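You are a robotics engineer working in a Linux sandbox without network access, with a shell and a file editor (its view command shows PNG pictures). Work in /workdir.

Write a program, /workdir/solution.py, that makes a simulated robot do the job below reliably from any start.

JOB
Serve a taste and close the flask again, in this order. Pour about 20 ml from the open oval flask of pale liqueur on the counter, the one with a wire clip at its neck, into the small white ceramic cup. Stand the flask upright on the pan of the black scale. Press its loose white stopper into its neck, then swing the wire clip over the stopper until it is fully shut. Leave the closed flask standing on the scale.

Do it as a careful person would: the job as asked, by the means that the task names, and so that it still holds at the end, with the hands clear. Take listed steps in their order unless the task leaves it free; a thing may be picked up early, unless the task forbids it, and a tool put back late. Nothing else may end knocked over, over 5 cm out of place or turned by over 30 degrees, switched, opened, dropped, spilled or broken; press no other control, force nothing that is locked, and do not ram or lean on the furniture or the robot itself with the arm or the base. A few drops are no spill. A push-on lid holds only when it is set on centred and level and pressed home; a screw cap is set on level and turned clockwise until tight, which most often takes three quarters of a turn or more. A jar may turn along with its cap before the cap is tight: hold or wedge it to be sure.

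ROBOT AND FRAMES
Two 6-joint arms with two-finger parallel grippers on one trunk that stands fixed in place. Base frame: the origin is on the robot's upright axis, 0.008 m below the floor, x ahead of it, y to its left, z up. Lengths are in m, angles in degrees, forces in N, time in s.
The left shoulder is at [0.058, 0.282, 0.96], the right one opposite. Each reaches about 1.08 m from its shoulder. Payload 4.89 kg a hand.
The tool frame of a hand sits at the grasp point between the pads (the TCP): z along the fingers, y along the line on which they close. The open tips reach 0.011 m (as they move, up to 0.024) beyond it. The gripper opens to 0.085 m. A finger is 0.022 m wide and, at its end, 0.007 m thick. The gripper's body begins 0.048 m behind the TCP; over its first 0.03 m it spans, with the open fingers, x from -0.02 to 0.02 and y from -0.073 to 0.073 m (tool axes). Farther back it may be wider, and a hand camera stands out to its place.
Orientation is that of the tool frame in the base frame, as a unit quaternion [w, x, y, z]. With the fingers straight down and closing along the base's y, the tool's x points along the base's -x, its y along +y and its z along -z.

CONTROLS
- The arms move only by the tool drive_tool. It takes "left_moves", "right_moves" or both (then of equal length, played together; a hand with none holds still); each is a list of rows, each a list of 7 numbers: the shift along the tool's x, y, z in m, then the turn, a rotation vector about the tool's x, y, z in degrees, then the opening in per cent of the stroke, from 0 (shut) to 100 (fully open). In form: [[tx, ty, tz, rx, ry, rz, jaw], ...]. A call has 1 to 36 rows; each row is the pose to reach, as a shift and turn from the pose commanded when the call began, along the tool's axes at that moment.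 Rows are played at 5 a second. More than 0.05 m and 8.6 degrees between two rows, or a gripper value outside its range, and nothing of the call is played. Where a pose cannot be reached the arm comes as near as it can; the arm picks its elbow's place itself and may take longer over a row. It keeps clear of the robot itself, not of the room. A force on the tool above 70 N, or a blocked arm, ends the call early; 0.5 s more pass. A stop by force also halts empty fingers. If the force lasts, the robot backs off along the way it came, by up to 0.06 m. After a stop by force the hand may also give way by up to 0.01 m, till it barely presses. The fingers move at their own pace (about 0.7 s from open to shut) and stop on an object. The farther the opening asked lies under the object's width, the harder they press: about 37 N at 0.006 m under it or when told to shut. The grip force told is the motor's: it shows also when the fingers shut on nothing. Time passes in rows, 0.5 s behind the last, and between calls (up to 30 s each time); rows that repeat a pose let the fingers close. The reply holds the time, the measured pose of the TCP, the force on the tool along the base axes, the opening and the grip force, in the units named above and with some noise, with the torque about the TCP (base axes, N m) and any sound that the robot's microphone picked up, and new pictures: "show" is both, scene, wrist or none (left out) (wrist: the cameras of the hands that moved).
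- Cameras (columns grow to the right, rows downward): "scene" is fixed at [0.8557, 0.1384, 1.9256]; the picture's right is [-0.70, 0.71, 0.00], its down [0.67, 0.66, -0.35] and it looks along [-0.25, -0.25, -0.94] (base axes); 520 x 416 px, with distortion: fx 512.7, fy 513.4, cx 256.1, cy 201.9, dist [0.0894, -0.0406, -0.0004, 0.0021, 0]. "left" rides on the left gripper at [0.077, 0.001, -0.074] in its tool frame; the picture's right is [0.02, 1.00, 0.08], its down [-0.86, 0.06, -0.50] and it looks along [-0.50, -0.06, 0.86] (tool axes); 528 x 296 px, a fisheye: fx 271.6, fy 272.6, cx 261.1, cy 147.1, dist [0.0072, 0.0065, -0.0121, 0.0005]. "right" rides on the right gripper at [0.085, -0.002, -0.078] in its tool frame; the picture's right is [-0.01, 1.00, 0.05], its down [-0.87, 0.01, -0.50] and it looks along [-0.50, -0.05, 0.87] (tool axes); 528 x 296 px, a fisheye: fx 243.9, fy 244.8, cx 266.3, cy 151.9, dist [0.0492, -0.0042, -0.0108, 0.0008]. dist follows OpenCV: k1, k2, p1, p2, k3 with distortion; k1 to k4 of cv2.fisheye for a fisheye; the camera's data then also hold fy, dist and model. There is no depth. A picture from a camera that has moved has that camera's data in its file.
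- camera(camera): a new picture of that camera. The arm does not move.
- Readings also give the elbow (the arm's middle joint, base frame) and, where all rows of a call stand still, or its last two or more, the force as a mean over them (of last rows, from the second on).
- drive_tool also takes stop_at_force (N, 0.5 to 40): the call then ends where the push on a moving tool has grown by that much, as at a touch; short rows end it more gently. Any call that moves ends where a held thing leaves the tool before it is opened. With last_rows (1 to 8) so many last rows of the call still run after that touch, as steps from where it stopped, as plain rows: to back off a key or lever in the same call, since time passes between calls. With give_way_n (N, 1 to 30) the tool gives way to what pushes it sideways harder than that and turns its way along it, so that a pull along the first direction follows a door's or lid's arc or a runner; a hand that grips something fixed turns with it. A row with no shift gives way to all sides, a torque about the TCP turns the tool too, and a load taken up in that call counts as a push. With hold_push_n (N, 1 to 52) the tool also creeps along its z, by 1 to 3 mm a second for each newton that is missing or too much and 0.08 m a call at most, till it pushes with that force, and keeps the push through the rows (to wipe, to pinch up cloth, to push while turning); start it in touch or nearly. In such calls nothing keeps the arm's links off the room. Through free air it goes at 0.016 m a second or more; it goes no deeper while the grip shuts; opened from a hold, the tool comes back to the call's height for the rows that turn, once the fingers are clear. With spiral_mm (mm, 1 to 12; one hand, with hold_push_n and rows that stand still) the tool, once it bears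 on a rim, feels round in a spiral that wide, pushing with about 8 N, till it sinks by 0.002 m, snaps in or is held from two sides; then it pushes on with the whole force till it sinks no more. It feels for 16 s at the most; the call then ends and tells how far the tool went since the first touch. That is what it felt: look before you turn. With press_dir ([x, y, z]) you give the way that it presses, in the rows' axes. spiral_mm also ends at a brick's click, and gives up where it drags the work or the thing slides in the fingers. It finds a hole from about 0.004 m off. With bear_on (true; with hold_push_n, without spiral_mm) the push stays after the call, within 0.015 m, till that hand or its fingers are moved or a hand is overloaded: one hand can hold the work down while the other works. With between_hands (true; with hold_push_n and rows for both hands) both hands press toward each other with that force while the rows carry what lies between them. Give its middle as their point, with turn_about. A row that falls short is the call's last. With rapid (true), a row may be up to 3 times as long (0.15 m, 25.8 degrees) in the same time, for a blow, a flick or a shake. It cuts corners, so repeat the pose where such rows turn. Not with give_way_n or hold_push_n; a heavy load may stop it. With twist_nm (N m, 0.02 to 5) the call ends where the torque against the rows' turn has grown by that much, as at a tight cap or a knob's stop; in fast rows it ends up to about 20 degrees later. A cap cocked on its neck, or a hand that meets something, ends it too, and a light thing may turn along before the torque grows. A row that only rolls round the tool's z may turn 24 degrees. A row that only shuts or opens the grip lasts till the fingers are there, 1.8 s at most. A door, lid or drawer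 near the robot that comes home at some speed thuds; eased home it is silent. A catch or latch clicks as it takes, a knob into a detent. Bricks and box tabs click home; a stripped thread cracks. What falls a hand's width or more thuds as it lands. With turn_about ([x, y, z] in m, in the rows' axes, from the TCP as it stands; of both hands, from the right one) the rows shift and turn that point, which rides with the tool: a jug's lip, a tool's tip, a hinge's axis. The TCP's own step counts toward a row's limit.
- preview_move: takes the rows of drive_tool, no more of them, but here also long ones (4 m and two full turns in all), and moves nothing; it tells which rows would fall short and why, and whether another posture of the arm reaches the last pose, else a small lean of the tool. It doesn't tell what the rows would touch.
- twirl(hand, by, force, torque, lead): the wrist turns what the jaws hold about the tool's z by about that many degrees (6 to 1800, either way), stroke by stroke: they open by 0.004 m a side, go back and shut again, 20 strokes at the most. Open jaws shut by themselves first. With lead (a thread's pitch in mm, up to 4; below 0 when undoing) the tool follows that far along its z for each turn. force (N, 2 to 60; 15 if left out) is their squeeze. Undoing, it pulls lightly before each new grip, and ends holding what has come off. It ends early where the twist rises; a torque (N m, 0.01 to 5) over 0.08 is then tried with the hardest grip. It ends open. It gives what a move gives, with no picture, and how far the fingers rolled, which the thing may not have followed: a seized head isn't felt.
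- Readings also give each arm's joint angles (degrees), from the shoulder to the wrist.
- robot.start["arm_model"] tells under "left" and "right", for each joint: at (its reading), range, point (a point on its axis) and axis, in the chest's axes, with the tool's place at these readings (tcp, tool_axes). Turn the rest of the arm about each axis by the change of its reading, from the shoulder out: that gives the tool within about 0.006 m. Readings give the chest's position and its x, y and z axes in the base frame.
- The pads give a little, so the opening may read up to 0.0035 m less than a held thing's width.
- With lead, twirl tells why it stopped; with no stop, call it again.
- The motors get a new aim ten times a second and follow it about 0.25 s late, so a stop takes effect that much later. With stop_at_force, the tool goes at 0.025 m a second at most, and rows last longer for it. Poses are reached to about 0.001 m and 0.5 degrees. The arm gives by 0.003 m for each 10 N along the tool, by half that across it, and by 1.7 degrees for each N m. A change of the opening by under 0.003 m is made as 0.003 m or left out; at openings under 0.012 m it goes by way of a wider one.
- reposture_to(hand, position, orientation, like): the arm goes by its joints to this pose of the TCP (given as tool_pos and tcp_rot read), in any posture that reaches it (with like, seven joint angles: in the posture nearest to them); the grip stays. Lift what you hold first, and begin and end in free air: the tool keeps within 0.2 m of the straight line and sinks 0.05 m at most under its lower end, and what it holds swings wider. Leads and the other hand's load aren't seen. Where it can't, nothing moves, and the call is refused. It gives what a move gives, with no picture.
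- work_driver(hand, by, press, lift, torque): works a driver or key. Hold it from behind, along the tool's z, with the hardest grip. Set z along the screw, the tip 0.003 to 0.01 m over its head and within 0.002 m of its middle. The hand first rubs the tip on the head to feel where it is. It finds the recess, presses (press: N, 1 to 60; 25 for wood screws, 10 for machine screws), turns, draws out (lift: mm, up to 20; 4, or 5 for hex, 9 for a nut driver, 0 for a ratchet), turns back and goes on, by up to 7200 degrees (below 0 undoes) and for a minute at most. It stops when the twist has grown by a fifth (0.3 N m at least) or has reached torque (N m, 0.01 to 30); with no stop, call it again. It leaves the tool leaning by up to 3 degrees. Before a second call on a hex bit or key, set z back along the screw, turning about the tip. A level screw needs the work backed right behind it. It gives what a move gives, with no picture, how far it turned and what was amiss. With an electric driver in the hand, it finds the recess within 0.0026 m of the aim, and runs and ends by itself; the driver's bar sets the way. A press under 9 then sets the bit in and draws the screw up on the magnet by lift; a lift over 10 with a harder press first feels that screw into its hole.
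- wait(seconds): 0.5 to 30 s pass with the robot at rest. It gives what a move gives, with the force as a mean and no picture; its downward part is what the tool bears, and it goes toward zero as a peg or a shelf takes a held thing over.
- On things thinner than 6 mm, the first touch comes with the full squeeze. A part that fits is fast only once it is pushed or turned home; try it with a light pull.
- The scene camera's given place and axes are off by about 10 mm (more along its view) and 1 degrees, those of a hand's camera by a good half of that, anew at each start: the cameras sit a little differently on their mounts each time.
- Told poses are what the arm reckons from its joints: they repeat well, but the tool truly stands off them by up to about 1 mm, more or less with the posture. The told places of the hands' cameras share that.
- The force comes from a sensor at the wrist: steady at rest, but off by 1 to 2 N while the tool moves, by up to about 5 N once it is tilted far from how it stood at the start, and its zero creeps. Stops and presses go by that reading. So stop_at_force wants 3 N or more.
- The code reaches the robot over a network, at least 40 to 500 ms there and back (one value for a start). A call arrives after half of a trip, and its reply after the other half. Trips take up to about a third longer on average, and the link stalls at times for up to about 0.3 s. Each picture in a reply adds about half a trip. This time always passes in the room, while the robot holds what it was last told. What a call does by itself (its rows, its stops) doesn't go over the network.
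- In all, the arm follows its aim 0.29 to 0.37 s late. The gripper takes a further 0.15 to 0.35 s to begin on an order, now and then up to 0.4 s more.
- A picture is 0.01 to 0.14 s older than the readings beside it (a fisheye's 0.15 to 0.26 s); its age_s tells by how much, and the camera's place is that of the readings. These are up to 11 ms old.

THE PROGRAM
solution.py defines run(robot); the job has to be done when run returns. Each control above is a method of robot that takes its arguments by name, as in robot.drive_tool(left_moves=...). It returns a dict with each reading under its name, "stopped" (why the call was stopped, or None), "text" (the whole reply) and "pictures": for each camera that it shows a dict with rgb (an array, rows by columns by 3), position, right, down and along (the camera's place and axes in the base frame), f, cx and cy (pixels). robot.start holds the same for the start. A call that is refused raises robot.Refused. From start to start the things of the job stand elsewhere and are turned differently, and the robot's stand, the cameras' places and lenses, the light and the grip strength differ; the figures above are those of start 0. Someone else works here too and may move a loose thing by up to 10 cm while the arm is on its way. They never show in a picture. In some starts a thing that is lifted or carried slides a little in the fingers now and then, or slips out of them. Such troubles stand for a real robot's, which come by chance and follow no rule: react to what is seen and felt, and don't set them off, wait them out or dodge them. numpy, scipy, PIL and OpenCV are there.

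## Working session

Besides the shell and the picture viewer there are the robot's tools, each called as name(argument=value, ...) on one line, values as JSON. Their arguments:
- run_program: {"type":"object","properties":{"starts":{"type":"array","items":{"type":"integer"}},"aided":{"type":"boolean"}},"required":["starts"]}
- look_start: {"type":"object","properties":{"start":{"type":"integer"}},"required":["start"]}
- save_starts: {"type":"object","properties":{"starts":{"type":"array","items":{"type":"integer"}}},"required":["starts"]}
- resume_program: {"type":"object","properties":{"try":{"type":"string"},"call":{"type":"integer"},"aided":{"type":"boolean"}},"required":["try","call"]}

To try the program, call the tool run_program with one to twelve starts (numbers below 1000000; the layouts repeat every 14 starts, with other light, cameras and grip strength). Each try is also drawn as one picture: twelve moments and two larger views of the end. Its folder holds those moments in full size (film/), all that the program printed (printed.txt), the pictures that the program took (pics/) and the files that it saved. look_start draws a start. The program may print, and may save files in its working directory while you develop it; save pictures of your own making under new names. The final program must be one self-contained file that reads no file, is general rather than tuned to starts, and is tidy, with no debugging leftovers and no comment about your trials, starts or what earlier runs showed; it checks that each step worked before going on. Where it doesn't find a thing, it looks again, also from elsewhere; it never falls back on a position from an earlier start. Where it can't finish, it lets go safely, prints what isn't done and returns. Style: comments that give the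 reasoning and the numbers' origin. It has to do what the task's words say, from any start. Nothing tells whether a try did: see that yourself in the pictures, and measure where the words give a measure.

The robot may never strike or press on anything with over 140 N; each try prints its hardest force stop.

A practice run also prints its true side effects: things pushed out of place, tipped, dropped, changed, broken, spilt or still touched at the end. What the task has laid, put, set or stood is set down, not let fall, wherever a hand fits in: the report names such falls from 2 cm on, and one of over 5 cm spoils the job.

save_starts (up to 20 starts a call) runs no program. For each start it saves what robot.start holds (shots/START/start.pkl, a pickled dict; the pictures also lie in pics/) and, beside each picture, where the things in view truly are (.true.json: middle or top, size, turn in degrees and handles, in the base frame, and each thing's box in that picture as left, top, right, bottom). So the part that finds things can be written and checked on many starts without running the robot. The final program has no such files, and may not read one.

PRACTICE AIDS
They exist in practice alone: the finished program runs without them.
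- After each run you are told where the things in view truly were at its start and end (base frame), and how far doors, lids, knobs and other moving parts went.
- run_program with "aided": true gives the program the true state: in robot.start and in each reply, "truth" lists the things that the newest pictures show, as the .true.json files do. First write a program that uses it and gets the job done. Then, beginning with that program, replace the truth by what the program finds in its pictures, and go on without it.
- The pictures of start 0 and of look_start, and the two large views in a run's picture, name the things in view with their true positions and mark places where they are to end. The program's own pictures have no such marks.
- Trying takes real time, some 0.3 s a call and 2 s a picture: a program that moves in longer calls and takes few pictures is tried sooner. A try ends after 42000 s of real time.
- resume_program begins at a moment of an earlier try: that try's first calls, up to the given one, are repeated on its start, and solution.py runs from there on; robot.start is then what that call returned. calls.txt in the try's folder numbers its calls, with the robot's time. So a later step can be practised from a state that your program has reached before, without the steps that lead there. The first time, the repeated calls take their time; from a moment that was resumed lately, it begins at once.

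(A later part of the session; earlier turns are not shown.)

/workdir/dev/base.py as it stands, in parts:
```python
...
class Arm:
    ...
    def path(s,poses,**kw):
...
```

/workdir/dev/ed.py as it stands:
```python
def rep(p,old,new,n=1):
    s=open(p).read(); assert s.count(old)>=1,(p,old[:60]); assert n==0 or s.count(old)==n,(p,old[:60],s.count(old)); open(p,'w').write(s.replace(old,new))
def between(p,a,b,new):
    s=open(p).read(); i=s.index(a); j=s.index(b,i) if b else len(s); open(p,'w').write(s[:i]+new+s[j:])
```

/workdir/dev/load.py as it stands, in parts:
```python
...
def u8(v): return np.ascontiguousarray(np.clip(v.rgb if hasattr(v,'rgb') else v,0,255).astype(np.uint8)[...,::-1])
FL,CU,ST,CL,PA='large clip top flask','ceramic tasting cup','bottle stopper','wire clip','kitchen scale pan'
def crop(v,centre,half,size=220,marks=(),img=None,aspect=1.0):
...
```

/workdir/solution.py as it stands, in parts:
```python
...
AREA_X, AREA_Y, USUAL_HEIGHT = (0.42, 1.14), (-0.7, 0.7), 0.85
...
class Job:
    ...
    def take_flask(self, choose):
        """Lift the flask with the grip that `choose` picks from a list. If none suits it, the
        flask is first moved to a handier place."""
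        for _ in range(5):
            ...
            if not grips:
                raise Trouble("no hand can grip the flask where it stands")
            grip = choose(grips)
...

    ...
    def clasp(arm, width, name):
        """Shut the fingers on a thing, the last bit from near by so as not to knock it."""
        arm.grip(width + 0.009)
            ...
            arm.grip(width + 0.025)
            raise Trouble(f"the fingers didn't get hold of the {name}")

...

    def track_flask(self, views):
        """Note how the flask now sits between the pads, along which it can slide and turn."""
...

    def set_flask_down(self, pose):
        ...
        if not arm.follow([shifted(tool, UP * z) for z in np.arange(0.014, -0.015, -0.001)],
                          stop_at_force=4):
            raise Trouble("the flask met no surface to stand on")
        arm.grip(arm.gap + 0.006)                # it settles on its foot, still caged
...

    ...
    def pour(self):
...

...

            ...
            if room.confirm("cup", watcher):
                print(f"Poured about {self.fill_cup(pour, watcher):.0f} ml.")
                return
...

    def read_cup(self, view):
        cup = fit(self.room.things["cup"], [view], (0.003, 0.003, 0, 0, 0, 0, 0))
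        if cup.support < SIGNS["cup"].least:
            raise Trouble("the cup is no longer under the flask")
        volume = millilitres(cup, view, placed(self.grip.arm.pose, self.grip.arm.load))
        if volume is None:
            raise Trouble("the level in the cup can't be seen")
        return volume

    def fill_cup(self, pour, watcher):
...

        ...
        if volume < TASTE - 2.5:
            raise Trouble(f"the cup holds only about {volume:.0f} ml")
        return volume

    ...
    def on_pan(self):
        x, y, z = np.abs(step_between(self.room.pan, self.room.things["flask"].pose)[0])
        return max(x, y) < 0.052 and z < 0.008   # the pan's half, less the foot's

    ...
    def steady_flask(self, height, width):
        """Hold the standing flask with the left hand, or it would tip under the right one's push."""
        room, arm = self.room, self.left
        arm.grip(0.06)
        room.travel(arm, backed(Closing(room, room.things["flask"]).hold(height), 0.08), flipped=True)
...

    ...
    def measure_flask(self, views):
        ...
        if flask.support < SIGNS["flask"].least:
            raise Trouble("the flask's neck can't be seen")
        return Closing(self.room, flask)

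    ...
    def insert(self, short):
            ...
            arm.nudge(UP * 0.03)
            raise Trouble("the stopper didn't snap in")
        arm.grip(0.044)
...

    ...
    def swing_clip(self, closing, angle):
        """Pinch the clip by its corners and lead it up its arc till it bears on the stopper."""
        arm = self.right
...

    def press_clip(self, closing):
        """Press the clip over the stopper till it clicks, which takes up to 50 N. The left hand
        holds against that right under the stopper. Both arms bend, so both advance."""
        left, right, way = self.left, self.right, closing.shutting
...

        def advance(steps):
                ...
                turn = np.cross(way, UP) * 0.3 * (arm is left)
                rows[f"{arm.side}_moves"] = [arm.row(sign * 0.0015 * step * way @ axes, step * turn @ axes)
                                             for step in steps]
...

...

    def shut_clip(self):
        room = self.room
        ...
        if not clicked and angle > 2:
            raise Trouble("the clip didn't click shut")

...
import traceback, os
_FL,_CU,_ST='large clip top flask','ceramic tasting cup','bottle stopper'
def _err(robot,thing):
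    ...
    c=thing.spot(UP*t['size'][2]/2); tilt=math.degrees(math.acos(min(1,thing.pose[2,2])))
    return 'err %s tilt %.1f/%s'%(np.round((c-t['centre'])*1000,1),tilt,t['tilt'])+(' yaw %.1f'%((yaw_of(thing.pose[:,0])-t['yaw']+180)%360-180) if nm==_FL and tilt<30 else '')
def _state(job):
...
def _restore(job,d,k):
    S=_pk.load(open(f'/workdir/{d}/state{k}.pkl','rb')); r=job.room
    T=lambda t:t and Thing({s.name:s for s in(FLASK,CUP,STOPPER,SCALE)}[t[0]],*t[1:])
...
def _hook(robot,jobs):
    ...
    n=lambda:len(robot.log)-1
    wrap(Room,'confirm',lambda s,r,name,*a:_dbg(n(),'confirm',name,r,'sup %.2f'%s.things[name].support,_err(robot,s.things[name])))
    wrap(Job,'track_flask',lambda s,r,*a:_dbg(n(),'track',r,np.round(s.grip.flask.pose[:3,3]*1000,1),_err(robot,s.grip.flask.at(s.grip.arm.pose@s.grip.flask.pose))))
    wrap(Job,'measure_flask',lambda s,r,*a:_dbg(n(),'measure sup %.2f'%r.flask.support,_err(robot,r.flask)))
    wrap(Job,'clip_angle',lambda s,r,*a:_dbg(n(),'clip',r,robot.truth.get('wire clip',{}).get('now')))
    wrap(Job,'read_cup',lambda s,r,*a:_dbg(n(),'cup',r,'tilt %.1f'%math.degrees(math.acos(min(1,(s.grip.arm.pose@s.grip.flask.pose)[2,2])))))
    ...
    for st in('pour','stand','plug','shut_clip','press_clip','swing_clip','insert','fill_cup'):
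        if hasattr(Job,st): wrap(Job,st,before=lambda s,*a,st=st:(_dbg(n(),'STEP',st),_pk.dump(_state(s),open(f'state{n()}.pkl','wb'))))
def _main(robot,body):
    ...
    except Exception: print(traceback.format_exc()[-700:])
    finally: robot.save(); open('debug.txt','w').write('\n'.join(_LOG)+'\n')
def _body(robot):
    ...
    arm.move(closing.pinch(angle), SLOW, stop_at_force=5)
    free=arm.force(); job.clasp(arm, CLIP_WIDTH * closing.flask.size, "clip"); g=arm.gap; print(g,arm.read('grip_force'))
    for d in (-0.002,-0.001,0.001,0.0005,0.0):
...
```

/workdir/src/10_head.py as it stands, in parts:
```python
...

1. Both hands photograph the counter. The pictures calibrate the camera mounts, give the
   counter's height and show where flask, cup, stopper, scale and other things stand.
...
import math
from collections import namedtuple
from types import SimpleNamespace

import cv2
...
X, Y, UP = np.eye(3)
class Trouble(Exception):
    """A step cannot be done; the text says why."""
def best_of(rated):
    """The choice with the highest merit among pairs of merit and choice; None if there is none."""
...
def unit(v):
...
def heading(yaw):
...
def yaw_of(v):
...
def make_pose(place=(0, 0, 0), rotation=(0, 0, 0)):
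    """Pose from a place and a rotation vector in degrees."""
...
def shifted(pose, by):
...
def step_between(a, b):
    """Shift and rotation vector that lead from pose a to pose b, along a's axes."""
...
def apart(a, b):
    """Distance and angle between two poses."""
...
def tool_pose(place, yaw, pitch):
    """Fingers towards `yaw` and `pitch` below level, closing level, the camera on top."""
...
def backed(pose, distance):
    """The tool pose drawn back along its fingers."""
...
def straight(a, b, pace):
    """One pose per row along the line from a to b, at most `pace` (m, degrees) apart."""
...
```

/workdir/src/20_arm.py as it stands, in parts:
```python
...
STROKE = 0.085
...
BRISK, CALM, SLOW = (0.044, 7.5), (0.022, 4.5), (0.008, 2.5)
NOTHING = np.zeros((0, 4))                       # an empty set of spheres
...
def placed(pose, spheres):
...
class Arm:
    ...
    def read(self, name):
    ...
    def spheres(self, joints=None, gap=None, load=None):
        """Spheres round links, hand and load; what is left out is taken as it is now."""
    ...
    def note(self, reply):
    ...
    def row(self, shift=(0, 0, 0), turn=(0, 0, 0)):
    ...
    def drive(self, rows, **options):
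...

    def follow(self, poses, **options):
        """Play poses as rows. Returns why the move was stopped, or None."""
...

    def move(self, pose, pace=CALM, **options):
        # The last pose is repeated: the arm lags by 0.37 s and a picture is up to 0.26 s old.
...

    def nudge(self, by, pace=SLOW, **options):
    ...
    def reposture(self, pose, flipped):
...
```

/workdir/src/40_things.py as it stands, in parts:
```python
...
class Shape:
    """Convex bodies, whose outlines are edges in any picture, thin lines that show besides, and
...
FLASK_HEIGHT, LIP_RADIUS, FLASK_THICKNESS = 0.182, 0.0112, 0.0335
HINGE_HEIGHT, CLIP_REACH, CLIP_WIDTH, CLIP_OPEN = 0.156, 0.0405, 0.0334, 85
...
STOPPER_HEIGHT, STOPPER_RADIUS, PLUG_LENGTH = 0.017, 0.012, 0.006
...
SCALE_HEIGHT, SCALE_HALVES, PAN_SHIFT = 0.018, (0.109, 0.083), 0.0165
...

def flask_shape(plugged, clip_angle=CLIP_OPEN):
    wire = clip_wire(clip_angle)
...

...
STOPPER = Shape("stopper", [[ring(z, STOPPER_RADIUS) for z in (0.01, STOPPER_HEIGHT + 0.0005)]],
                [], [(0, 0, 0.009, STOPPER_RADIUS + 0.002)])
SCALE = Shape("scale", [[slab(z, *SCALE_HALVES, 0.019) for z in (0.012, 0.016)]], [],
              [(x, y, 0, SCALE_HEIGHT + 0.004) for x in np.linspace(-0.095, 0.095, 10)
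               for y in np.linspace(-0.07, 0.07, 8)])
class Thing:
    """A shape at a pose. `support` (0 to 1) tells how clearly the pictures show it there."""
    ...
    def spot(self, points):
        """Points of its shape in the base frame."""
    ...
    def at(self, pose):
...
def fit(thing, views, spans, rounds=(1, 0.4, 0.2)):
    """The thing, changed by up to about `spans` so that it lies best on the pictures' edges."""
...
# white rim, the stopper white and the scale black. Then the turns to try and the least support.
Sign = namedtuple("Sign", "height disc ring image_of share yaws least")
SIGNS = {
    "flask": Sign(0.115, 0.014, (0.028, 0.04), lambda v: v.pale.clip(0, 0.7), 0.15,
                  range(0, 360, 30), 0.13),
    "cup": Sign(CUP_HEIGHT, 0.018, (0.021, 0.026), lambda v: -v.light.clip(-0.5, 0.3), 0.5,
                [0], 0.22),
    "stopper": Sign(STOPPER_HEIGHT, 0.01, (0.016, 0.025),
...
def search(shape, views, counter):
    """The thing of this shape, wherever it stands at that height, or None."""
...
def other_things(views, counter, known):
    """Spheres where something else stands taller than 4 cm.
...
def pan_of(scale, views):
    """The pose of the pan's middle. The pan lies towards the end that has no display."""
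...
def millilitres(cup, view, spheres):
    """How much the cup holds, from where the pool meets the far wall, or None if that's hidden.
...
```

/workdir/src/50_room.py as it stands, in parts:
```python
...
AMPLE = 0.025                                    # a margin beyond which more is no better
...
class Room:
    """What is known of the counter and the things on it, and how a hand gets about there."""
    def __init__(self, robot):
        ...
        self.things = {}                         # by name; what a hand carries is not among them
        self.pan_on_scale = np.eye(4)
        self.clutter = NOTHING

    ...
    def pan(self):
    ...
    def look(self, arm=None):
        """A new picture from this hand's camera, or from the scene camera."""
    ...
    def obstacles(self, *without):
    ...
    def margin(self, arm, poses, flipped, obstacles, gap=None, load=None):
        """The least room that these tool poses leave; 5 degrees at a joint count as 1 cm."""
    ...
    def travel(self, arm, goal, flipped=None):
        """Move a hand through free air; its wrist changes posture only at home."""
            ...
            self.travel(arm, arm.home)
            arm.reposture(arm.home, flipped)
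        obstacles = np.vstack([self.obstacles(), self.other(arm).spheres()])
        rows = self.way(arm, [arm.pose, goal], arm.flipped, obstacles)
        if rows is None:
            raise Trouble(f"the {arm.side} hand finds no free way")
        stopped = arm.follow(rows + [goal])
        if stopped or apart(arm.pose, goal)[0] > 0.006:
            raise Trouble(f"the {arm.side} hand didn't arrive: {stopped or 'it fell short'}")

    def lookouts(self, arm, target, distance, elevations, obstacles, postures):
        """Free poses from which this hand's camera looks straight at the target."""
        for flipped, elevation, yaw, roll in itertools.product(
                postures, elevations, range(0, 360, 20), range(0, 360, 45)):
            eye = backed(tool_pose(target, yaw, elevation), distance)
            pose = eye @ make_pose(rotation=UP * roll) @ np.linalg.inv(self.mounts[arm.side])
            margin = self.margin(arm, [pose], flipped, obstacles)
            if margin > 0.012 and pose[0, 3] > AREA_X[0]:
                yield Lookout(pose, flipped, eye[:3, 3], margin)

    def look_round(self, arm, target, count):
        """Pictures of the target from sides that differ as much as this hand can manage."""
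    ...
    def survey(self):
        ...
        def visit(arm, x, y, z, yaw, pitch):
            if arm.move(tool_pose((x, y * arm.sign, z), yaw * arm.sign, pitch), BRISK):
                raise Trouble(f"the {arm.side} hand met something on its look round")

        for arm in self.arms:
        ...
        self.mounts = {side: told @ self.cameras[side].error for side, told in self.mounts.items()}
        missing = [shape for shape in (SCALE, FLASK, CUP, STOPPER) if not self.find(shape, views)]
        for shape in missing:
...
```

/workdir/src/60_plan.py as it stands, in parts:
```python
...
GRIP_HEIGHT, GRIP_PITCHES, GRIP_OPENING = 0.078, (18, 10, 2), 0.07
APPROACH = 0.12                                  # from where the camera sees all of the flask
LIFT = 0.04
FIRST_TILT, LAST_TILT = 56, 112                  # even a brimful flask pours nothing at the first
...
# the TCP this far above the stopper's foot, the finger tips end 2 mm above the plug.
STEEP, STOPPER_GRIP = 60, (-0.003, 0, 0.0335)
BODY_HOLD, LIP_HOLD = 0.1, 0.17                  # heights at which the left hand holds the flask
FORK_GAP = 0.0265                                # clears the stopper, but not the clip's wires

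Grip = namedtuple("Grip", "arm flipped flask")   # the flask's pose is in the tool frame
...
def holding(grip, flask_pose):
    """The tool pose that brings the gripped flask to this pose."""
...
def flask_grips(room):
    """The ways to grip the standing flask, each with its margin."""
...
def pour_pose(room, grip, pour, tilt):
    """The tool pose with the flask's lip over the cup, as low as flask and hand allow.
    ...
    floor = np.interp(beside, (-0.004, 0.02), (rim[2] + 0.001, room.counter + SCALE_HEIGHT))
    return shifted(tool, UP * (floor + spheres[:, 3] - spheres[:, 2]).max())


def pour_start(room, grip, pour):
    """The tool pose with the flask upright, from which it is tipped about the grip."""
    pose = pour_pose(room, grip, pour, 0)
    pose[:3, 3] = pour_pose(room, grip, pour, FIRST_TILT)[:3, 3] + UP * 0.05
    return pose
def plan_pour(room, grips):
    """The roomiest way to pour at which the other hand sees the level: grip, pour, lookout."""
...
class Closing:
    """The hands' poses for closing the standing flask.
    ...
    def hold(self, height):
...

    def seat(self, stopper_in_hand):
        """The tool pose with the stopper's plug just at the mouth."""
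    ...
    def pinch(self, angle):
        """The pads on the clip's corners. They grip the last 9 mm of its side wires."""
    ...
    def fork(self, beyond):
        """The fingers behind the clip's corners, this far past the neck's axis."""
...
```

```bash
cd /workdir && cat > src/70_job.py <<'E'


# ------------------------------------------------------------------------------------- the job

TASTE = 20.0                                     # ml
TRIES = 5                                        # for each step


class Job:
    """The steps. Each one checks its result; after a Trouble and recover() it can begin again."""

    def __init__(self, robot):
        self.room = Room(robot)
        self.left, self.right = self.room.arms
        self.grip = None                         # on the flask, while it is carried
        self.stopper = None                      # in the right hand's frame, while it is carried
        self.taken = {}                          # by arm: what it carries, as that stood before

    @staticmethod
    def clasp(arm, width, name, opening=0.0):
        """Shut the fingers on a thing, the last bit from near by so as not to knock it."""
        arm.grip(width + 0.009)
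        too_wide = arm.grip(opening) - width
        if not -0.005 < too_wide < 0.003 or arm.read("grip_force") < 3:   # the pads give 3.5 mm
            arm.grip(width + 0.02)
            raise Trouble(f"the fingers didn't get hold of the {name}")

    # ---- the flask

    def take_flask(self, choose):
        """Lift the flask with the grip that `choose` picks from a list. If none suits it, the
        flask is first moved to a handier place."""
        for _ in range(3):
            grips = sorted(flask_grips(self.room), key=lambda pair: -pair[1])
            if not grips:
                raise Trouble("no hand can grip the flask where it stands")
            grip = choose(grips)
            self.lift_flask(grip or grips[0][0])
            if grip:
                return
            self.set_flask_down(plan_rest(self.room, self.grip))
        raise Trouble("the flask can't be gripped as needed")

    def lift_flask(self, grip):
        room, arm = self.room, grip.arm
        arm.grip(GRIP_OPENING)
        room.travel(arm, backed(holding(grip, room.things["flask"].pose), APPROACH), grip.flipped)
        for back in (APPROACH / 2, 0):
            room.confirm("flask", arm)
            arm.move(backed(holding(grip, room.things["flask"].pose), back))
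        self.clasp(arm, FLASK_THICKNESS * grip.flask.size, "flask")
        self.grip, self.taken[arm] = grip, room.things.pop("flask")
        arm.load = grip.flask.spheres()
        arm.nudge(UP * LIFT)

    def track_flask(self, views, height):
        """Note how the flask now sits between the pads, along which it can slide and turn; most
        of all its axis at this height. Returns by how much it has turned."""
        tool = self.grip.arm.pose
        thought = self.grip.flask.at(tool @ self.grip.flask.pose)
        seen = fit(thought, views, (0.01, 0, 0.01, 0, 10, 0, 0))
        if seen.support < SIGNS["flask"].least:
            return 0.0
        turn = apart(thought.pose, seen.pose)[1]
        if turn < 4:                             # glass and liqueur show two outlines, 3 mm apart
            slide = seen.spot(UP * height) - thought.spot(UP * height)
            seen, turn = thought.at(shifted(thought.pose, slide)), 0.0
        self.grip = self.grip._replace(flask=seen.at(np.linalg.inv(tool) @ seen.pose))
        self.grip.arm.load = self.grip.flask.spheres()
        return turn

    def set_flask_down(self, pose):
        room, arm = self.room, self.grip.arm
        other = room.other(arm)
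        room.travel(other, other.home)
        room.travel(arm, shifted(holding(self.grip, pose), UP * LIFT))
        self.track_flask(room.look_round(other, pose[:3, 3] + UP * 0.1, 2) + [room.look(arm)], 0)
        room.confirm("scale", other)
        tool = holding(self.grip, pose)
        arm.move(shifted(tool, UP * 0.015), SLOW)
        # Down at 5 mm a second till the surface has taken over the flask's weight of about 3 N.
        if not arm.follow([shifted(tool, UP * z) for z in np.arange(0.014, -0.015, -0.001)],
                          stop_at_force=4):
            raise Trouble("the flask met no surface to stand on")
        arm.grip(arm.gap + 0.006)                # it settles on its foot, still caged
        arm.grip(GRIP_OPENING)
        room.things["flask"], self.grip, arm.load = self.grip.flask.at(pose), None, NOTHING
        arm.move(backed(arm.pose, 0.08))
        room.confirm("flask", other)
        for each in (other, arm):
            room.travel(each, each.home)

    # ---- pouring

    def pour(self):
        room = self.room

        def choose(grips):                       # if possible one that also reaches the pan
            to_pan = [pair for pair in grips if plan_stand(room, pair[0]) is not None]
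            plan = plan_pour(room, to_pan) or plan_pour(room, grips)
            return plan and plan[0]

        if not self.grip:
            self.take_flask(choose)
        plan = plan_pour(room, [(self.grip, AMPLE)])
        if not plan:
            self.set_flask_down(plan_rest(room, self.grip))
            raise Trouble("this grip can't pour into the cup")
        (arm, _, _), pour, lookout = plan
        watcher = room.other(arm)
        room.travel(arm, pour_start(room, self.grip, pour))
        watcher.grip(STROKE)
        room.travel(watcher, lookout.pose, lookout.flipped)
        room.confirm("cup", watcher)
        self.fill_cup(pour, watcher)
        volume = self.read_cup(room.look(watcher))
        if volume < TASTE - 2:
            raise Trouble(f"the cup holds only about {volume:.0f} ml")
        print(f"The cup holds about {volume:.0f} ml.")

    def read_cup(self, view):
        cup = fit(self.room.things["cup"], [view], (0.003, 0.003, 0, 0, 0, 0, 0))
        if cup.support < SIGNS["cup"].least:
            raise Trouble("the cup is no longer under the flask")
        volume = millilitres(cup, view, placed(self.grip.arm.pose, self.grip.arm.load))
        if volume is None:
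            raise Trouble("the level in the cup can't be seen")
        return volume

    def fill_cup(self, pour, watcher):
        """Dip the flask for a second at a time, and read the level when it has settled.

        A steady dribble would spatter past the cup, and could only be stopped as fast as the
        network allows. As measured, a dip of d degrees past the first drop gives d * d / 4 ml,
        and each 10 ml that are gone put the first drop off by a degree."""
        room, arm = self.room, self.grip.arm

        def tipped(tilt):
            return pour_pose(room, self.grip, pour, tilt)

        dip, volume, aim = FIRST_TILT + 6, 0.0, tipped(FIRST_TILT)
        arm.move(aim)
        try:
            for _ in range(45):
                view = room.look(watcher)
                before, volume = volume, self.read_cup(view)
                if volume > TASTE - 0.8 or dip > LAST_TILT:
                    break
                if volume < before - 2:
                    raise Trouble("the level in the cup can't be read")
                gained = max(volume - before, 0.4 if volume else 1.8)    # less may not show
                wanted = min(TASTE - volume, max(3, 0.6 * (TASTE - volume)), 6)
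                dip += max(gained / 10 + 2 * (math.sqrt(wanted) - math.sqrt(gained)), -2.5)
                dip -= min(self.track_flask([view], FLASK_HEIGHT), 2)    # it may tip more now
                rows = straight(aim, tipped(dip - 6), SLOW)
                rows += [tipped(dip - less) for less in (4, 2, 0, 0, 0, 2, 4, *[6] * 8)]
                arm.follow(rows, aim)
                aim = rows[-1]
        finally:
            # The lip stays over the cup till the last drop is in.
            arm.follow([tipped(dip - 6 - less) for less in range(0, 21, 3)], aim)
            arm.move(pour_start(room, self.grip, pour))

    # ---- onto the scale

    def stand(self):
        """Stand the flask where it can be closed on the pan, unless it stands there already."""
        room = self.room

        def choose(grips):
            return next((grip for grip, _ in grips if plan_stand(room, grip) is not None), None)

        if self.grip and plan_stand(room, self.grip) is None:
            self.set_flask_down(plan_rest(room, self.grip))
        if not self.grip:
            if self.on_pan() and Closing(room, room.things["flask"]).margin(room) > 0:
                return
            self.take_flask(choose)
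        pose = plan_stand(room, self.grip)
        if pose is None:
            raise Trouble("this grip can't bring the flask to the pan")
        self.set_flask_down(pose)

    def on_pan(self):
        x, y, z = np.abs(step_between(self.room.pan, self.room.things["flask"].pose)[0])
        return max(x, y) < 0.052 and z < 0.008   # the pan's half, less the foot's

    @contextmanager
    def flask_held(self, height, width):
        """Hold the standing flask with the left hand, or it would tip under the right one's push.

        Gives the poses for closing it, from both hands' cameras, and the right one's picture."""
        room, arm = self.room, self.left
        self.face_flask(height)
        room.confirm("flask", arm, self.right)
        flask = room.things["flask"]
        arm.move(Closing(room, flask).hold(height))
        self.clasp(arm, width * flask.size, "flask")
        try:
            views = [room.look(arm), room.look(self.right)]
            flask = fit(flask, views, (0.004, 0.004, 0, 1.5, 1.5, 4, 0))     # a grip may lean it
            if flask.support < SIGNS["flask"].least:
                raise Trouble("the flask's neck can't be seen")
            yield Closing(room, flask), views[1]
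        finally:
            arm.grip(arm.gap + 0.005)            # it settles on its foot, still caged
            arm.grip(HOLD_OPENING)
            arm.move(backed(arm.pose, 0.08))

    def face_flask(self, height):
        """Bring the open left hand before the flask, and the right one's camera above it."""
        closing = Closing(self.room, self.room.things["flask"])
        self.room.travel(self.right, closing.overlook(), flipped=False)
        if self.left.opening != HOLD_OPENING:
            self.left.grip(HOLD_OPENING)
        self.room.travel(self.left, backed(closing.hold(height), 0.08), flipped=True)

    # ---- the stopper

    def stopper_grasp(self, place):
        """The roomiest tool pose for a stopper that stands at this place, and its heading."""
        room = self.room
        towards = heading(Closing(room, room.things["flask"]).yaw)
        grasps = []
        for yaw in range(0, 360, 10):
            pose = make_pose(place, UP * yaw) @ tool_pose(STOPPER_GRIP, 0, STEEP)
            rooms = [room.margin(self.right, [backed(pose, back)], False, room.obstacles("stopper"),
                                 STOPPER_OPENING, NOTHING) for back in (0, 0.02, 0.04, 0.07)]
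            if min(rooms) > -0.002:
                grasps.append((min(rooms) + np.mean(rooms) + heading(yaw) @ towards / 500, (pose, yaw)))
        if not grasps:
            raise Trouble("the right hand has no room at the stopper")
        return best_of(grasps)

    def take_stopper(self):
        room, arm = self.room, self.right
        pose, yaw = self.stopper_grasp(room.things["stopper"].pose[:3, 3])
        arm.grip(STOPPER_OPENING)
        room.travel(arm, backed(pose, 0.07), flipped=False)
        for back in (0.03, 0):
            room.confirm("stopper", arm)
            upright = make_pose(room.things["stopper"].pose[:3, 3], UP * yaw)
            arm.move(backed(upright @ tool_pose(STOPPER_GRIP, 0, STEEP), back), SLOW, stop_at_force=5)
        self.clasp(arm, 2 * STOPPER_RADIUS, "stopper")
        self.taken[arm] = room.things.pop("stopper")
        self.stopper = self.taken[arm].at(np.linalg.inv(arm.pose) @ upright)
        arm.load = self.stopper.spheres()
        arm.nudge(UP * LIFT)

    def put_stopper_back(self):
        room, arm = self.room, self.right
        pose, _ = self.stopper_grasp(self.taken[arm].pose[:3, 3])
        room.travel(arm, shifted(pose, UP * 0.025))
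        arm.move(shifted(pose, UP * -0.004), (0.002, 1), stop_at_force=3)
        arm.grip(STOPPER_OPENING)
        room.things["stopper"], self.stopper, arm.load = self.taken[arm], None, NOTHING
        arm.nudge(UP * LIFT)

    def plug(self):
        room, arm = self.room, self.right
        self.stand()
        if not self.stopper:
            self.take_stopper()
        with self.flask_held(BODY_HOLD, FLASK_THICKNESS) as (closing, view):
            seen = fit(self.stopper.at(arm.pose @ self.stopper.pose), [view], (0.006, *[0] * 6))
            if seen.support > SIGNS["stopper"].least:
                self.stopper = seen.at(np.linalg.inv(arm.pose) @ seen.pose)
            snapped = self.press_stopper(closing.seat(self.stopper.pose))
            if snapped:
                arm.grip(STOPPER_OPENING)
                self.stopper, arm.load = None, NOTHING
                room.things["flask"].shape = flask_shape(plugged=True)
            arm.nudge(UP * 0.03)
        if not snapped:
            self.put_stopper_back()              # it may sit askew in the fingers by now
            raise Trouble("the stopper didn't snap in")

    def press_stopper(self, seat):
        arm = self.right
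        arm.move(shifted(seat, UP * 0.02), SLOW)
        arm.heard = ""
        arm.move(shifted(seat, UP * 0.002), SLOW, stop_at_force=3)
        for force in (20, 45):                   # most often about 10 N are enough
            arm.drive([arm.row()] * 4, hold_push_n=force, spiral_mm=4,
                      press_dir=(-seat[2, :3]).tolist())
            if "snap" in arm.heard:
                return True
        return False

    # ---- the clip

    def clip_angle(self):
        """Look at the plugged flask with both hands, and note the clip's angle that fits best."""
        self.face_flask(BODY_HOLD)
        flask, views = self.room.things["flask"], [self.room.look(arm) for arm in self.room.arms]

        def fitted(angle, slack):
            thing = Thing(flask_shape(True, angle), flask.pose, flask.size)
            thing = fit(thing, views, (slack, slack, 0, 0, 0, 1000 * slack, 0), rounds=(1, 0.4))
            return thing.support, (angle, thing)

        angle, flask = best_of(fitted(angle, 0.005) for angle in range(0, 96, 5))
        angle, flask = best_of(fitted(each, 0.001) for each in range(max(0, angle - 4), angle + 5))
        if flask.support < SIGNS["flask"].least:
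            self.room.miss("flask")
        self.room.things["flask"] = flask
        return angle

    def swing_clip(self, closing, angle):
        """Pinch the clip by its corners and lead it up its arc till it bears on the stopper."""
        arm, width = self.right, CLIP_WIDTH * closing.flask.size
        arm.grip(width + 0.012)
        above = closing.pinch(angle)
        above[2, 3] = arm.pose[2, 3]
        arm.move(above)
        arm.move(closing.pinch(angle), SLOW, stop_at_force=5)
        free = arm.force()
        # Lightly, since the wires have to turn between the pads.
        self.clasp(arm, width, "clip", opening=width - 0.0027)
        angles = np.linspace(angle, 6, math.ceil(angle / 8) + 1)
        try:
            for here, there in zip(angles, angles[1:]):
                step = (closing.pinch(there) - closing.pinch(here))[:3, 3]
                push = arm.read("force") - free
                if push @ unit(step) < (-7 if here < 30 else -15) or np.linalg.norm(push) > 25:
                    break
                # Yield across the arc by about as much as the two arms bend: 0.25 mm per newton.
                arm.nudge(step + 0.00025 * (push - unit(step) * (push @ unit(step))))
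        finally:
            arm.grip(width + 0.012)
            arm.nudge(UP * 0.04)

    def press_clip(self, closing):
        """Press the clip over the stopper till it clicks, which takes up to 50 N. The left hand
        holds against that right under the stopper. Both arms bend, so both advance."""
        left, right, way = self.left, self.right, closing.shutting
        right.grip(FORK_GAP * closing.flask.size)
        right.move(shifted(closing.fork(-0.02), UP * 0.03))
        right.move(closing.fork(-0.02), SLOW, stop_at_force=5)
        free = right.force()
        right.heard = ""
        right.move(closing.fork(-0.003), (0.002, 1), stop_at_force=3)

        def advance(steps):
            rows = {}
            for arm, sign in ((right, 1), (left, -1)):
                shift = sign * 0.0015 * way @ arm.pose[:3, :3]
                # The push twists the left wrist and pads by 0.3 degrees a step; turn against it.
                turn = 0.3 * (arm is left) * np.cross(way, UP) @ arm.pose[:3, :3]
                rows[f"{arm.side}_moves"] = [arm.row(step * shift, step * turn) for step in steps]
            return right.note(self.room.robot.drive_tool(**rows))["stopped"]

        done = 0
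        while "click" not in right.heard and done < 26 and math.dist(right.read("force"), free) < 60:
            done += 1
            if advance([1, 1]):
                break
        if done:
            advance(-np.arange(1, done + 1))
        right.nudge(-way * 0.008)
        right.nudge(UP * 0.04)
        return "click" in right.heard

    def shut_clip(self):
        self.stand()
        angle = self.clip_angle()
        if angle > 15:
            with self.flask_held(BODY_HOLD, FLASK_THICKNESS) as (closing, _):
                self.swing_clip(closing, angle)
            if self.clip_angle() > 15:
                raise Trouble("the clip didn't come all the way up")
        with self.flask_held(LIP_HOLD, 2 * LIP_RADIUS) as (closing, _):
            clicked = self.press_clip(closing)
        # Short of its catch it rests at 5.6 degrees; the pictures tell its angle to about 2.
        if self.clip_angle() > (8 if clicked else 1):
            raise Trouble("the clip didn't click shut")

    # ---- between the steps

    def finish(self):
        """With the hands clear, see that the closed flask still stands on the pan."""
        if not self.on_pan():
            self.stand()
        self.face_flask(BODY_HOLD)
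        self.room.confirm("flask", *self.room.arms)
        for arm in (self.right, self.left):
            self.room.travel(arm, arm.home)

    def recover(self):
        """Note what has slipped out, take the hands home unless they carry the flask, and look
        for whatever is missing."""
        room = self.room
        for arm in (self.right, self.left):
            if len(arm.load) and arm.grip(0) < 0.012:
                thing = self.taken[arm]
                print(f"The {thing.shape.name} has slipped out of the fingers.")
                below = make_pose((*arm.pose[:2, 3], room.counter))
                room.things[thing.shape.name] = thing.at(below)
                room.missing.add(thing.shape.name)
                arm.load = NOTHING
                if thing.shape is STOPPER:
                    self.stopper = None
                else:
                    self.grip = None
        free = [arm for arm in (self.right, self.left) if not (self.grip and self.grip.arm is arm)]
        for arm in free:
            room.withdraw(arm)
        room.find_missing(free)

    def let_go(self):
        """Set down what is still carried, and take the hands clear."""
        if self.grip:
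            self.set_flask_down(plan_rest(self.room, self.grip))
        if self.stopper:
            self.put_stopper_back()
        for arm in (self.right, self.left):
            self.room.withdraw(arm)


def succeeds(robot, action):
    try:
        action()
    except (Trouble, robot.Refused) as trouble:
        print(f"Trouble: {trouble}.")
        return False
    return True


def run(robot):
    job = Job(robot)
    steps = [("finding the things", job.room.survey), ("pouring the taste", job.pour),
             ("standing the flask on the scale", job.stand), ("pressing the stopper in", job.plug),
             ("shutting the clip", job.shut_clip), ("leaving the closed flask", job.finish)]
    for number, (_, step) in enumerate(steps):
        for _ in range(TRIES):
            if succeeds(robot, step):
                break
            succeeds(robot, job.recover)
        else:
            succeeds(robot, job.let_go)
            print("Not done: " + ", ".join(name for name, _ in steps[number:]) + ".")
            return
    print("Done: the taste is poured, and the closed flask stands on the scale.")
E
python - <<'E'
import sys; sys.path.insert(0,'dev')
from ed import *
rep('src/10_head.py',"from collections import namedtuple\n","from collections import namedtuple\nfrom contextlib import contextmanager\n")
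p='src/20_arm.py'
between(p,'    def follow(','    def move(','''    def follow(self, poses, aim=None, **options):
        """Play poses as rows. With stop_at_force, tells whether the hand touched something;
        without, any stop is a Trouble.

        Rows count from the commanded pose. Where that is known, `aim` gives it, which is
        steadier than the reading by up to half a degree."""
        for first in range(0, len(poses), 36):
            here = self.pose if aim is None or first else aim
            rows = [self.row(*step_between(here, pose)) for pose in poses[first:first + 36]]
            stopped = self.drive(rows, **options)["stopped"]
            if stopped and "stop_at_force" not in options:
                raise Trouble(f"a move of the {self.side} hand ended early ({stopped})")
            if stopped:
                return True
        return False

''')
p='src/50_room.py'
rep(p,'''        stopped = arm.follow(rows + [goal])
        if stopped or apart(arm.pose, goal)[0] > 0.006:
            raise Trouble(f"the {arm.side} hand didn't arrive: {stopped or 'it fell short'}")
''','''        arm.follow(rows + [goal])
        if apart(arm.pose, goal)[0] > 0.006:
            raise Trouble(f"the {arm.side} hand fell short of its aim")

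    def withdraw(self, arm):
        """Take a hand home from wherever a trouble left it, first backing it out along its
        fingers and then rising, since things near it may not be where they were."""
        for step in (-0.08 * arm.pose[:3, 2], 0.1 * UP, 0.1 * UP):
            goal = shifted(arm.pose, step)
            others = np.vstack([self.obstacles(), self.other(arm).spheres()])
            if arm.pose[2, 3] < self.counter + 0.27 and self.margin(arm, [goal], arm.flipped, others) > 0:
                arm.move(goal)
        self.travel(arm, arm.home)
''')
rep(p,'''            arm.reposture(arm.home, flipped)
''','''            arm.reposture(arm.home, flipped)
        if np.all(np.less(apart(arm.pose, goal), (0.003, 2))):
            return
''')
rep(p,'''            if arm.move(tool_pose((x, y * arm.sign, z), yaw * arm.sign, pitch), BRISK):
                raise Trouble(f"the {arm.side} hand met something on its look round")
''','''            arm.move(tool_pose((x, y * arm.sign, z), yaw * arm.sign, pitch), BRISK)
''')
rep(p,"        self.pan_on_scale = np.eye(4)\n","        self.missing = set()                     # names of those that have to be found anew\n        self.pan_on_scale = np.eye(4)\n")
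between(p,'        missing = [shape for shape in (SCALE',None,'''        self.missing = {name for name in SIGNS if not self.find(name, views)}
        self.find_missing(self.arms)
        self.clutter = other_things(views, self.counter, self.things.values())

    def find(self, name, views):
        """Search these pictures for a thing, on the counter and on the pan, and note it."""
        shape = self.things[name].shape if name in self.things else SIGNS[name].shape
        heights = (0,) if shape is SCALE else (0, SCALE_HEIGHT)
        found = [search(shape, views, self.counter + height) for height in heights]
        thing = best_of((thing.support, thing) for thing in found if thing)
        if thing:
            self.things[name] = thing
            if shape is SCALE:
                self.pan_on_scale = np.linalg.inv(thing.pose) @ pan_of(thing, views)
        return bool(thing)

    def find_missing(self, arms):
        """Look for each missing thing from several sides, with one hand after the other."""
        for name in sorted(self.missing):
            near = self.things[name].pose[:2, 3] if name in self.things else (np.mean(AREA_X), 0)
            views = []
            for height, arm in itertools.product((0.05, 0.12), arms):
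                views += self.look_round(arm, np.array([*near, self.counter + height]), 4)
                self.travel(arm, arm.home)
                if self.find(name, views):
                    self.missing.remove(name)
                    break
            else:
                raise Trouble(f"the {name} is not to be found")

    def miss(self, name):
        self.missing.add(name)
        raise Trouble(f"the {name} is not where it was")

    def confirm(self, name, *arms):
        """See with these hands' cameras and the scene's that nobody has moved a thing."""
        known, turns = self.things[name], len(SIGNS[name].yaws) > 1
        views = [self.look(arm) for arm in (*arms, None)]
        seen = fit(known, views, (0.008, 0.008, 0, 0, 0, 6 * turns, 0))
        distance, angle = apart(known.pose, seen.pose)
        if seen.support < SIGNS[name].least or distance > 0.006 or angle > 6:
            self.miss(name)
        self.things[name] = seen


''')
p='src/40_things.py'
rep(p,'"height disc ring image_of share yaws least"','"shape height disc ring image_of share yaws least"')
for n in ('flask','cup','stopper','scale'): rep(p,f'"{n}": Sign(',f'"{n}": Sign({n.upper()}, ')
p='src/60_plan.py'
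rep(p,"STEEP, STOPPER_GRIP = 60, (-0.003, 0, 0.0335)","STEEP, STOPPER_GRIP, STOPPER_OPENING = 60, (-0.003, 0, 0.0335), 0.044")
rep(p,"FORK_GAP = ","HOLD_OPENING = 0.06\nFORK_GAP = ")
rep(p,'''    def seat(self''','''    def overlook(self):
        """Short of the mouth, where the camera sees it, the clip and the fingers from above."""
        place = self.flask.spot(UP * FLASK_HEIGHT) + UP * 0.068 - heading(self.yaw) * 0.04
        return tool_pose(place, self.yaw, STEEP)

    def seat(self''')
rep(p,'''    return shifted(tool, UP * (floor + spheres[:, 3] - spheres[:, 2]).max())
''','''    spare = 0.001 * max(0, 76 - tilt)            # higher while it is far from pouring
    return shifted(tool, UP * ((floor + spheres[:, 3] - spheres[:, 2]).max() + spare))
''')
rep(p,"FIRST_TILT)[:3, 3] + UP * 0.05","FIRST_TILT)[:3, 3] + UP * LIFT")
E
tail -5 src/50_room.py; head -8 src/60_plan.py; tail -3 src/60_plan.py
cat > dev/rec.py <<'E'


# ---- dev harness
import pickle as _pk, inspect as _ins
np.set_printoptions(precision=4, suppress=True, linewidth=170)
class _Rec:
    def __init__(s, robot):
        s._r = robot; s.start = robot.start; s.Refused = robot.Refused; s.log = [('start', {}, dict(robot.start), [])]; s.truth = {}
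        s._t(robot.start)
    def _t(s, r):
        for th in r.get('truth') or []: s.truth[th['name']] = th
    def __getattr__(s, name):
        f = getattr(s._r, name)
        def call(**kw):
            r = f(**kw); s._t(r)
            fr = _ins.currentframe(); st = []
            while fr: st.append(fr.f_code.co_name); fr = fr.f_back
            s.log.append((name, kw, r, [x for x in st[1:] if x!='g'][:8]))
            if r.get('heard') or (r.get('stopped') and 'stop_at_force' not in kw): _dbg(len(s.log)-1,'EVENT',st[3:5],r.get('heard'),(r.get('stopped') or '')[:150])
            return r
        return call
    def save(s): _pk.dump(s.log, open('log.pkl', 'wb'))
import traceback, os
_FL,_CU,_ST='large clip top flask','ceramic tasting cup','bottle stopper'
def _err(robot,thing):
    nm={'flask':_FL,'cup':_CU,'stopper':_ST,'scale':'kitchen scale'}.get(thing.shape.name); t=robot.truth.get(nm)
    if not t: return ''
    c=thing.spot(UP*t['size'][2]/2); tilt=math.degrees(math.acos(min(1,thing.pose[2,2])))
    return 'err %s tilt %.1f/%s'%(np.round((c-t['centre'])*1000,1),tilt,t['tilt'])+(' yaw %.1f'%((yaw_of(thing.pose[:,0])-t['yaw']+180)%360-180) if nm==_FL and tilt<30 else '')
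def _T(t): return t and (t.shape.__dict__,t.pose,t.size)
def _unT(t):
    if not t: return t
    if isinstance(t[0],str): return Thing(SIGNS[t[0]].shape,*t[1:])
    if t[0]['name']!='flask': return Thing(SIGNS[t[0]['name']].shape,*t[1:])
    s=Shape.__new__(Shape); s.__dict__.update(t[0]); return Thing(s,*t[1:])
def _state(job):
    r=job.room
    return dict(cams={k:c.__dict__ for k,c in r.cameras.items()},room={k:getattr(r,k) for k in('mounts','counter','pan_on_scale','clutter','missing')},things={k:_T(t) for k,t in r.things.items()},
        taken={k.side:_T(t) for k,t in job.taken.items()},stopper=_T(job.stopper),grip=job.grip and (job.grip.arm.side,job.grip.flipped,_T(job.grip.flask)),arms=[(a.opening,a.load) for a in r.arms])
def _restore(job,d,k):
    S=_pk.load(open(f'/workdir/{d}/state{k}.pkl','rb')); r=job.room
    for k,c in r.cameras.items(): c.__dict__.update(S['cams'][k])
    r.__dict__.update(S['room']); r.things={k:_unT(t) for k,t in S['things'].items()}; job.taken={getattr(r,k,r.right):_unT(t) for k,t in S['taken'].items()}; job.stopper=_unT(S['stopper'])
    if S['grip']: job.grip=Grip(getattr(r,S['grip'][0]),S['grip'][1],_unT(S['grip'][2]))
    for a,(o,l) in zip(r.arms,S['arms']): a.opening,a.load=o,l
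    _pk.dump((S['cams'],r.counter),open('cal.pkl','wb'))
    r.left.force()
_LOG=[]; _FITS=[]
def _dbg(*a): _LOG.append(' '.join(str(x) for x in a))
def _hook(robot):
    def wrap(cls,name,after=None,before=None):
        if not hasattr(cls,name): return
        f=getattr(cls,name)
        def g(self,*a,**k):
            if before: before(self,*a)
            try: r=f(self,*a,**k)
            except Exception as e:
                if not getattr(e,'seen',0): _dbg(len(robot.log)-1,name,'RAISED',repr(e))
                e.seen=1; raise
            if after: after(self,r,*a)
            return r
        setattr(cls,name,g)
    n=lambda:len(robot.log)-1
    wrap(Room,'look',lambda s,r,*a:setattr(r,'k',n()))
    f0=fit
    def fit2(thing,views,spans,*a,**k):
        r=f0(thing,views,spans,*a,**k); who=_ins.currentframe().f_back.f_code.co_name
        if who in('confirm','track_flask','flask_held','plug','read_cup'):
            _FITS.append((who,[v.k for v in views],_T(thing),spans,_T(r),r.support))
            if who!='read_cup': _dbg(n(),who,thing.shape.name,'sup %.2f'%r.support,'moved %.1f %.1f'%tuple(np.multiply(apart(thing.pose,r.pose),(1000,1))),_err(robot,r))
        return r
    globals()['fit']=fit2
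    wrap(Room,'find',lambda s,r,name,*a:_dbg(n(),'find',name,r and 'sup %.2f size %.3f '%(s.things[name].support,s.things[name].size)+_err(robot,s.things[name])))
    wrap(Job,'clip_angle',lambda s,r,*a:_dbg(n(),'clip',r,robot.truth.get('wire clip',{}).get('now'),'sup %.2f'%s.room.things['flask'].support,_err(robot,s.room.things['flask'])))
    wrap(Job,'read_cup',lambda s,r,*a:_dbg(n(),'cup %.1f'%r,'tilt %.1f'%math.degrees(math.acos(min(1,(s.grip.arm.pose@s.grip.flask.pose)[2,2])))))
    c0=calibrate
    def cal2(views,cams):
        h=c0(views,cams); _pk.dump(({k:c.__dict__ for k,c in zip(('left','right','scene'),cams)},h),open('cal.pkl','wb')); return h
    globals()['calibrate']=cal2
    for st in('pour','stand','plug','shut_clip','fill_cup','recover','finish'):
        wrap(Job,st,before=lambda s,*a,st=st:(_dbg(n(),'STEP',st),_pk.dump(_state(s),open(f'state{n()}.pkl','wb'))))
def _main(robot,body):
    robot=_Rec(robot); _hook(robot)
    try: body(robot)
    except Exception: print(traceback.format_exc()[-700:])
    finally: robot.save(); open('debug.txt','w').write('\n'.join(_LOG)+'\n'); _pk.dump(_FITS,open('fits.pkl','wb'))
E
cat > dev/x_full.py <<'E'
_run=run
def run(robot): _main(robot,_run)
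E
dev/build.sh dev/x_full.py; python -m pyflakes solution.py 2>&1 | head
```

```text
        if seen.support < SIGNS[name].least or distance > 0.006 or angle > 6:
            self.miss(name)
        self.things[name] = seen


# ------------------------------------------------------------------------------------ planning

# The flask is gripped across its thin side where it is widest. Steeper than 20 degrees, the
# hand's camera would meet the neck.
GRIP_HEIGHT, GRIP_PITCHES, GRIP_OPENING = 0.078, (18, 10, 2), 0.07
APPROACH = 0.12                                  # from where the camera sees all of the flask
LIFT = 0.04
FIRST_TILT, LAST_TILT = 56, 112                  # even a brimful flask pours nothing at the first
    if pose is None:
        raise Trouble("there is no free place for the flask")
    return pose
1691 solution.py
python3.13: No module named pyflakes
```

run_program(starts=[15,16,18,21], aided=true)

```text
start 15: the program ran to its end; ended at 525 s after 239 calls; force stops 0; side effects: none; picture: runs/023_start15/film.png
truly, at the start (base frame, m): large clip top flask middle [0.665, 0.025, 0.942], turned -28.0 degrees; ceramic tasting cup middle [0.849, 0.042, 0.88], turned 112.0 degrees; kitchen scale pan top [0.885, -0.254, 0.869], turned -73.0 degrees; wire clip middle [0.653, 0.002, 1.009], turned to 85.0 degrees (shut 0.0, open 85.0)
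truly, at the end (base frame, m): large clip top flask middle [0.862, -0.24, 0.96], turned -39.0 degrees; ceramic tasting cup middle [0.849, 0.042, 0.88], turned 112.0 degrees; kitchen scale pan top [0.885, -0.254, 0.869], turned -73.0 degrees; wire clip middle [0.862, -0.24, 1.05], turned to 0.0 degrees (shut 0.0, open 85.0); bottle stopper middle [0.862, -0.24, 1.053], turned -125.0 degrees
truly, parts that move: wire clip turns from 0 (shut) to 85 (open) degrees: 85 at the start, -0 to 85 on the way, 0 at the end; top base unit drawer slides from 0 (shut) to 475 (open) mm: 0 at the start, 0 to 0 on the way, 0 at the end; kitchen scale tare button slides from 0 (shut) to 2 (open) mm: -0 at the start, -0 to -0 on the way, -0 at the end; second base unit drawer slides from 0 (shut) to 475 (open) mm: 0 at the start, 0 to 0 on the way, 0 at the end; second top base unit drawer slides from 0 (shut) to 475 (open) mm: 0 at the start, 0 to 0 on the way, 0 at the end
The cup holds about 25 ml.
Trouble: the flask is not where it was.
Done: the taste is poured, and the closed flask stands on the scale.

start 16: the program ran to its end; ended at 448 s after 207 calls; force stops 0; side effects: none; picture: runs/023_start16/film.png
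truly, at the start (base frame, m): large clip top flask middle [0.811, -0.103, 0.949], turned -110.0 degrees; ceramic tasting cup middle [0.676, 0.021, 0.888], turned -44.0 degrees; kitchen scale pan top [0.796, -0.368, 0.876], turned -99.0 degrees; wire clip middle [0.786, -0.095, 1.017], turned to 85.0 degrees (shut 0.0, open 85.0)
truly, at the end (base frame, m): large clip top flask middle [0.766, -0.336, 0.967], turned 137.0 degrees; ceramic tasting cup middle [0.676, 0.021, 0.888], turned -44.0 degrees; kitchen scale pan top [0.796, -0.368, 0.876], turned -99.0 degrees; wire clip middle [0.766, -0.336, 1.058], turned to 0.0 degrees (shut 0.0, open 85.0); bottle stopper middle [0.766, -0.336, 1.061], turned -59.0 degrees; kitchen scale tare button middle [0.684, -0.405, 0.877], slid to -0.0 (shut 0.0, open 0.002); kitchen scale middle [0.778, -0.365, 0.867], turned -99.0 degrees
truly, parts that move: wire clip turns from 0 (shut) to 85 (open) degrees: 85 at the start, -0 to 85 on the way, 0 at the end; kitchen scale tare button slides from 0 (shut) to 2 (open) mm: -0 at the start, -0 to -0 on the way, -0 at the end; top base unit drawer slides from 0 (shut) to 475 (open) mm: 0 at the start, 0 to 0 on the way, 0 at the end; second top base unit drawer slides from 0 (shut) to 475 (open) mm: 0 at the start, 0 to 0 on the way, 0 at the end; second second base unit drawer slides from 0 (shut) to 475 (open) mm: 0 at the start, 0 to 0 on the way, 0 at the end
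The cup holds about 21 ml.
Done: the taste is poured, and the closed flask stands on the scale.

start 18: the program ran to its end; ended at 203 s after 69 calls; force stops 0; side effects: none; picture: runs/023_start18/film.png
truly, at the start (base frame, m): large clip top flask middle [0.856, -0.079, 0.941], turned 95.0 degrees; ceramic tasting cup middle [0.735, 0.159, 0.879], turned -97.0 degrees; kitchen scale pan top [0.825, -0.227, 0.868], turned -105.0 degrees; wire clip middle [0.882, -0.077, 1.008], turned to 85.0 degrees (shut 0.0, open 85.0)
truly, at the end (base frame, m): large clip top flask middle [0.856, -0.079, 0.941], turned 95.0 degrees; ceramic tasting cup middle [0.735, 0.159, 0.879], turned -97.0 degrees; kitchen scale pan top [0.825, -0.227, 0.868], turned -105.0 degrees; wire clip middle [0.882, -0.077, 1.008], turned to 85.0 degrees (shut 0.0, open 85.0); kitchen scale tare button middle [0.71, -0.252, 0.869], slid to -0.0 (shut 0.0, open 0.002)
truly, parts that move: wire clip turns from 0 (shut) to 85 (open) degrees: 85 at the start, 85 to 85 on the way, 85 at the end; kitchen scale tare button slides from 0 (shut) to 2 (open) mm: -0 at the start, -0 to -0 on the way, -0 at the end; top base unit drawer slides from 0 (shut) to 475 (open) mm: 0 at the start, 0 to 0 on the way, 0 at the end
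Trouble: the flask is not where it was.
Trouble: a move of the right hand ended early (stopped in row 30 (right hand): the arm was blocked; the commanded pose is now the measured one).
Trouble: a move of the right hand ended early (stopped in row 30 (right hand): the arm was blocked (hand on something outside); the commanded pose is now the measured one).
Trouble: the flask is not where it was.
Trouble: a move of the right hand ended early (stopped in row 2 (right hand): the arm was blocked (hand on something outside); the commanded pose is now the measured one).
Trouble: a move of the right hand ended early (stopped in row 2 (right hand): the arm was blocked (hand on something outside); the commanded pose is now the measured one).
Not done: pouring the taste, standing the flask on the scale, pressing the stopper in, shutting the clip, leaving the closed flask.

start 21: the program ran to its end; ended at 412 s after 201 calls; force stops 0; side effects: used cup was pushed out of place; picture: runs/023_start21/film.png
truly, at the start (base frame, m): large clip top flask middle [0.67, 0.141, 0.947], turned -82.0 degrees; ceramic tasting cup middle [0.683, 0.26, 0.885], turned 57.0 degrees; kitchen scale pan top [0.874, -0.194, 0.874], turned -74.0 degrees; wire clip middle [0.644, 0.138, 1.014], turned to 85.0 degrees (shut 0.0, open 85.0)
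truly, at the end (base frame, m): large clip top flask middle [0.873, -0.197, 0.965], turned -51.0 degrees; ceramic tasting cup middle [0.745, 0.228, 0.885], turned 94.0 degrees; kitchen scale pan top [0.874, -0.194, 0.874], turned -74.0 degrees; wire clip middle [0.873, -0.197, 1.055], turned to 0.0 degrees (shut 0.0, open 85.0); bottle stopper middle [0.873, -0.197, 1.058], turned -144.0 degrees; kitchen scale tare button middle [0.789, -0.276, 0.875], slid to -0.0 (shut 0.0, open 0.002)
truly, parts that move: wire clip turns from 0 (shut) to 85 (open) degrees: 85 at the start, -0 to 85 on the way, 0 at the end; top base unit drawer slides from 0 (shut) to 475 (open) mm: 0 at the start, 0 to 0 on the way, 0 at the end; kitchen scale tare button slides from 0 (shut) to 2 (open) mm: -0 at the start, -0 to -0 on the way, -0 at the end; second base unit drawer slides from 0 (shut) to 475 (open) mm: 0 at the start, 0 to 0 on the way, 0 at the end
The cup holds about 21 ml.
Trouble: a move of the right hand ended early (stopped in row 2 (right hand): the held thing left the tool; the commanded pose is now the measured one).
Done: the taste is poured, and the closed flask stands on the scale.
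```

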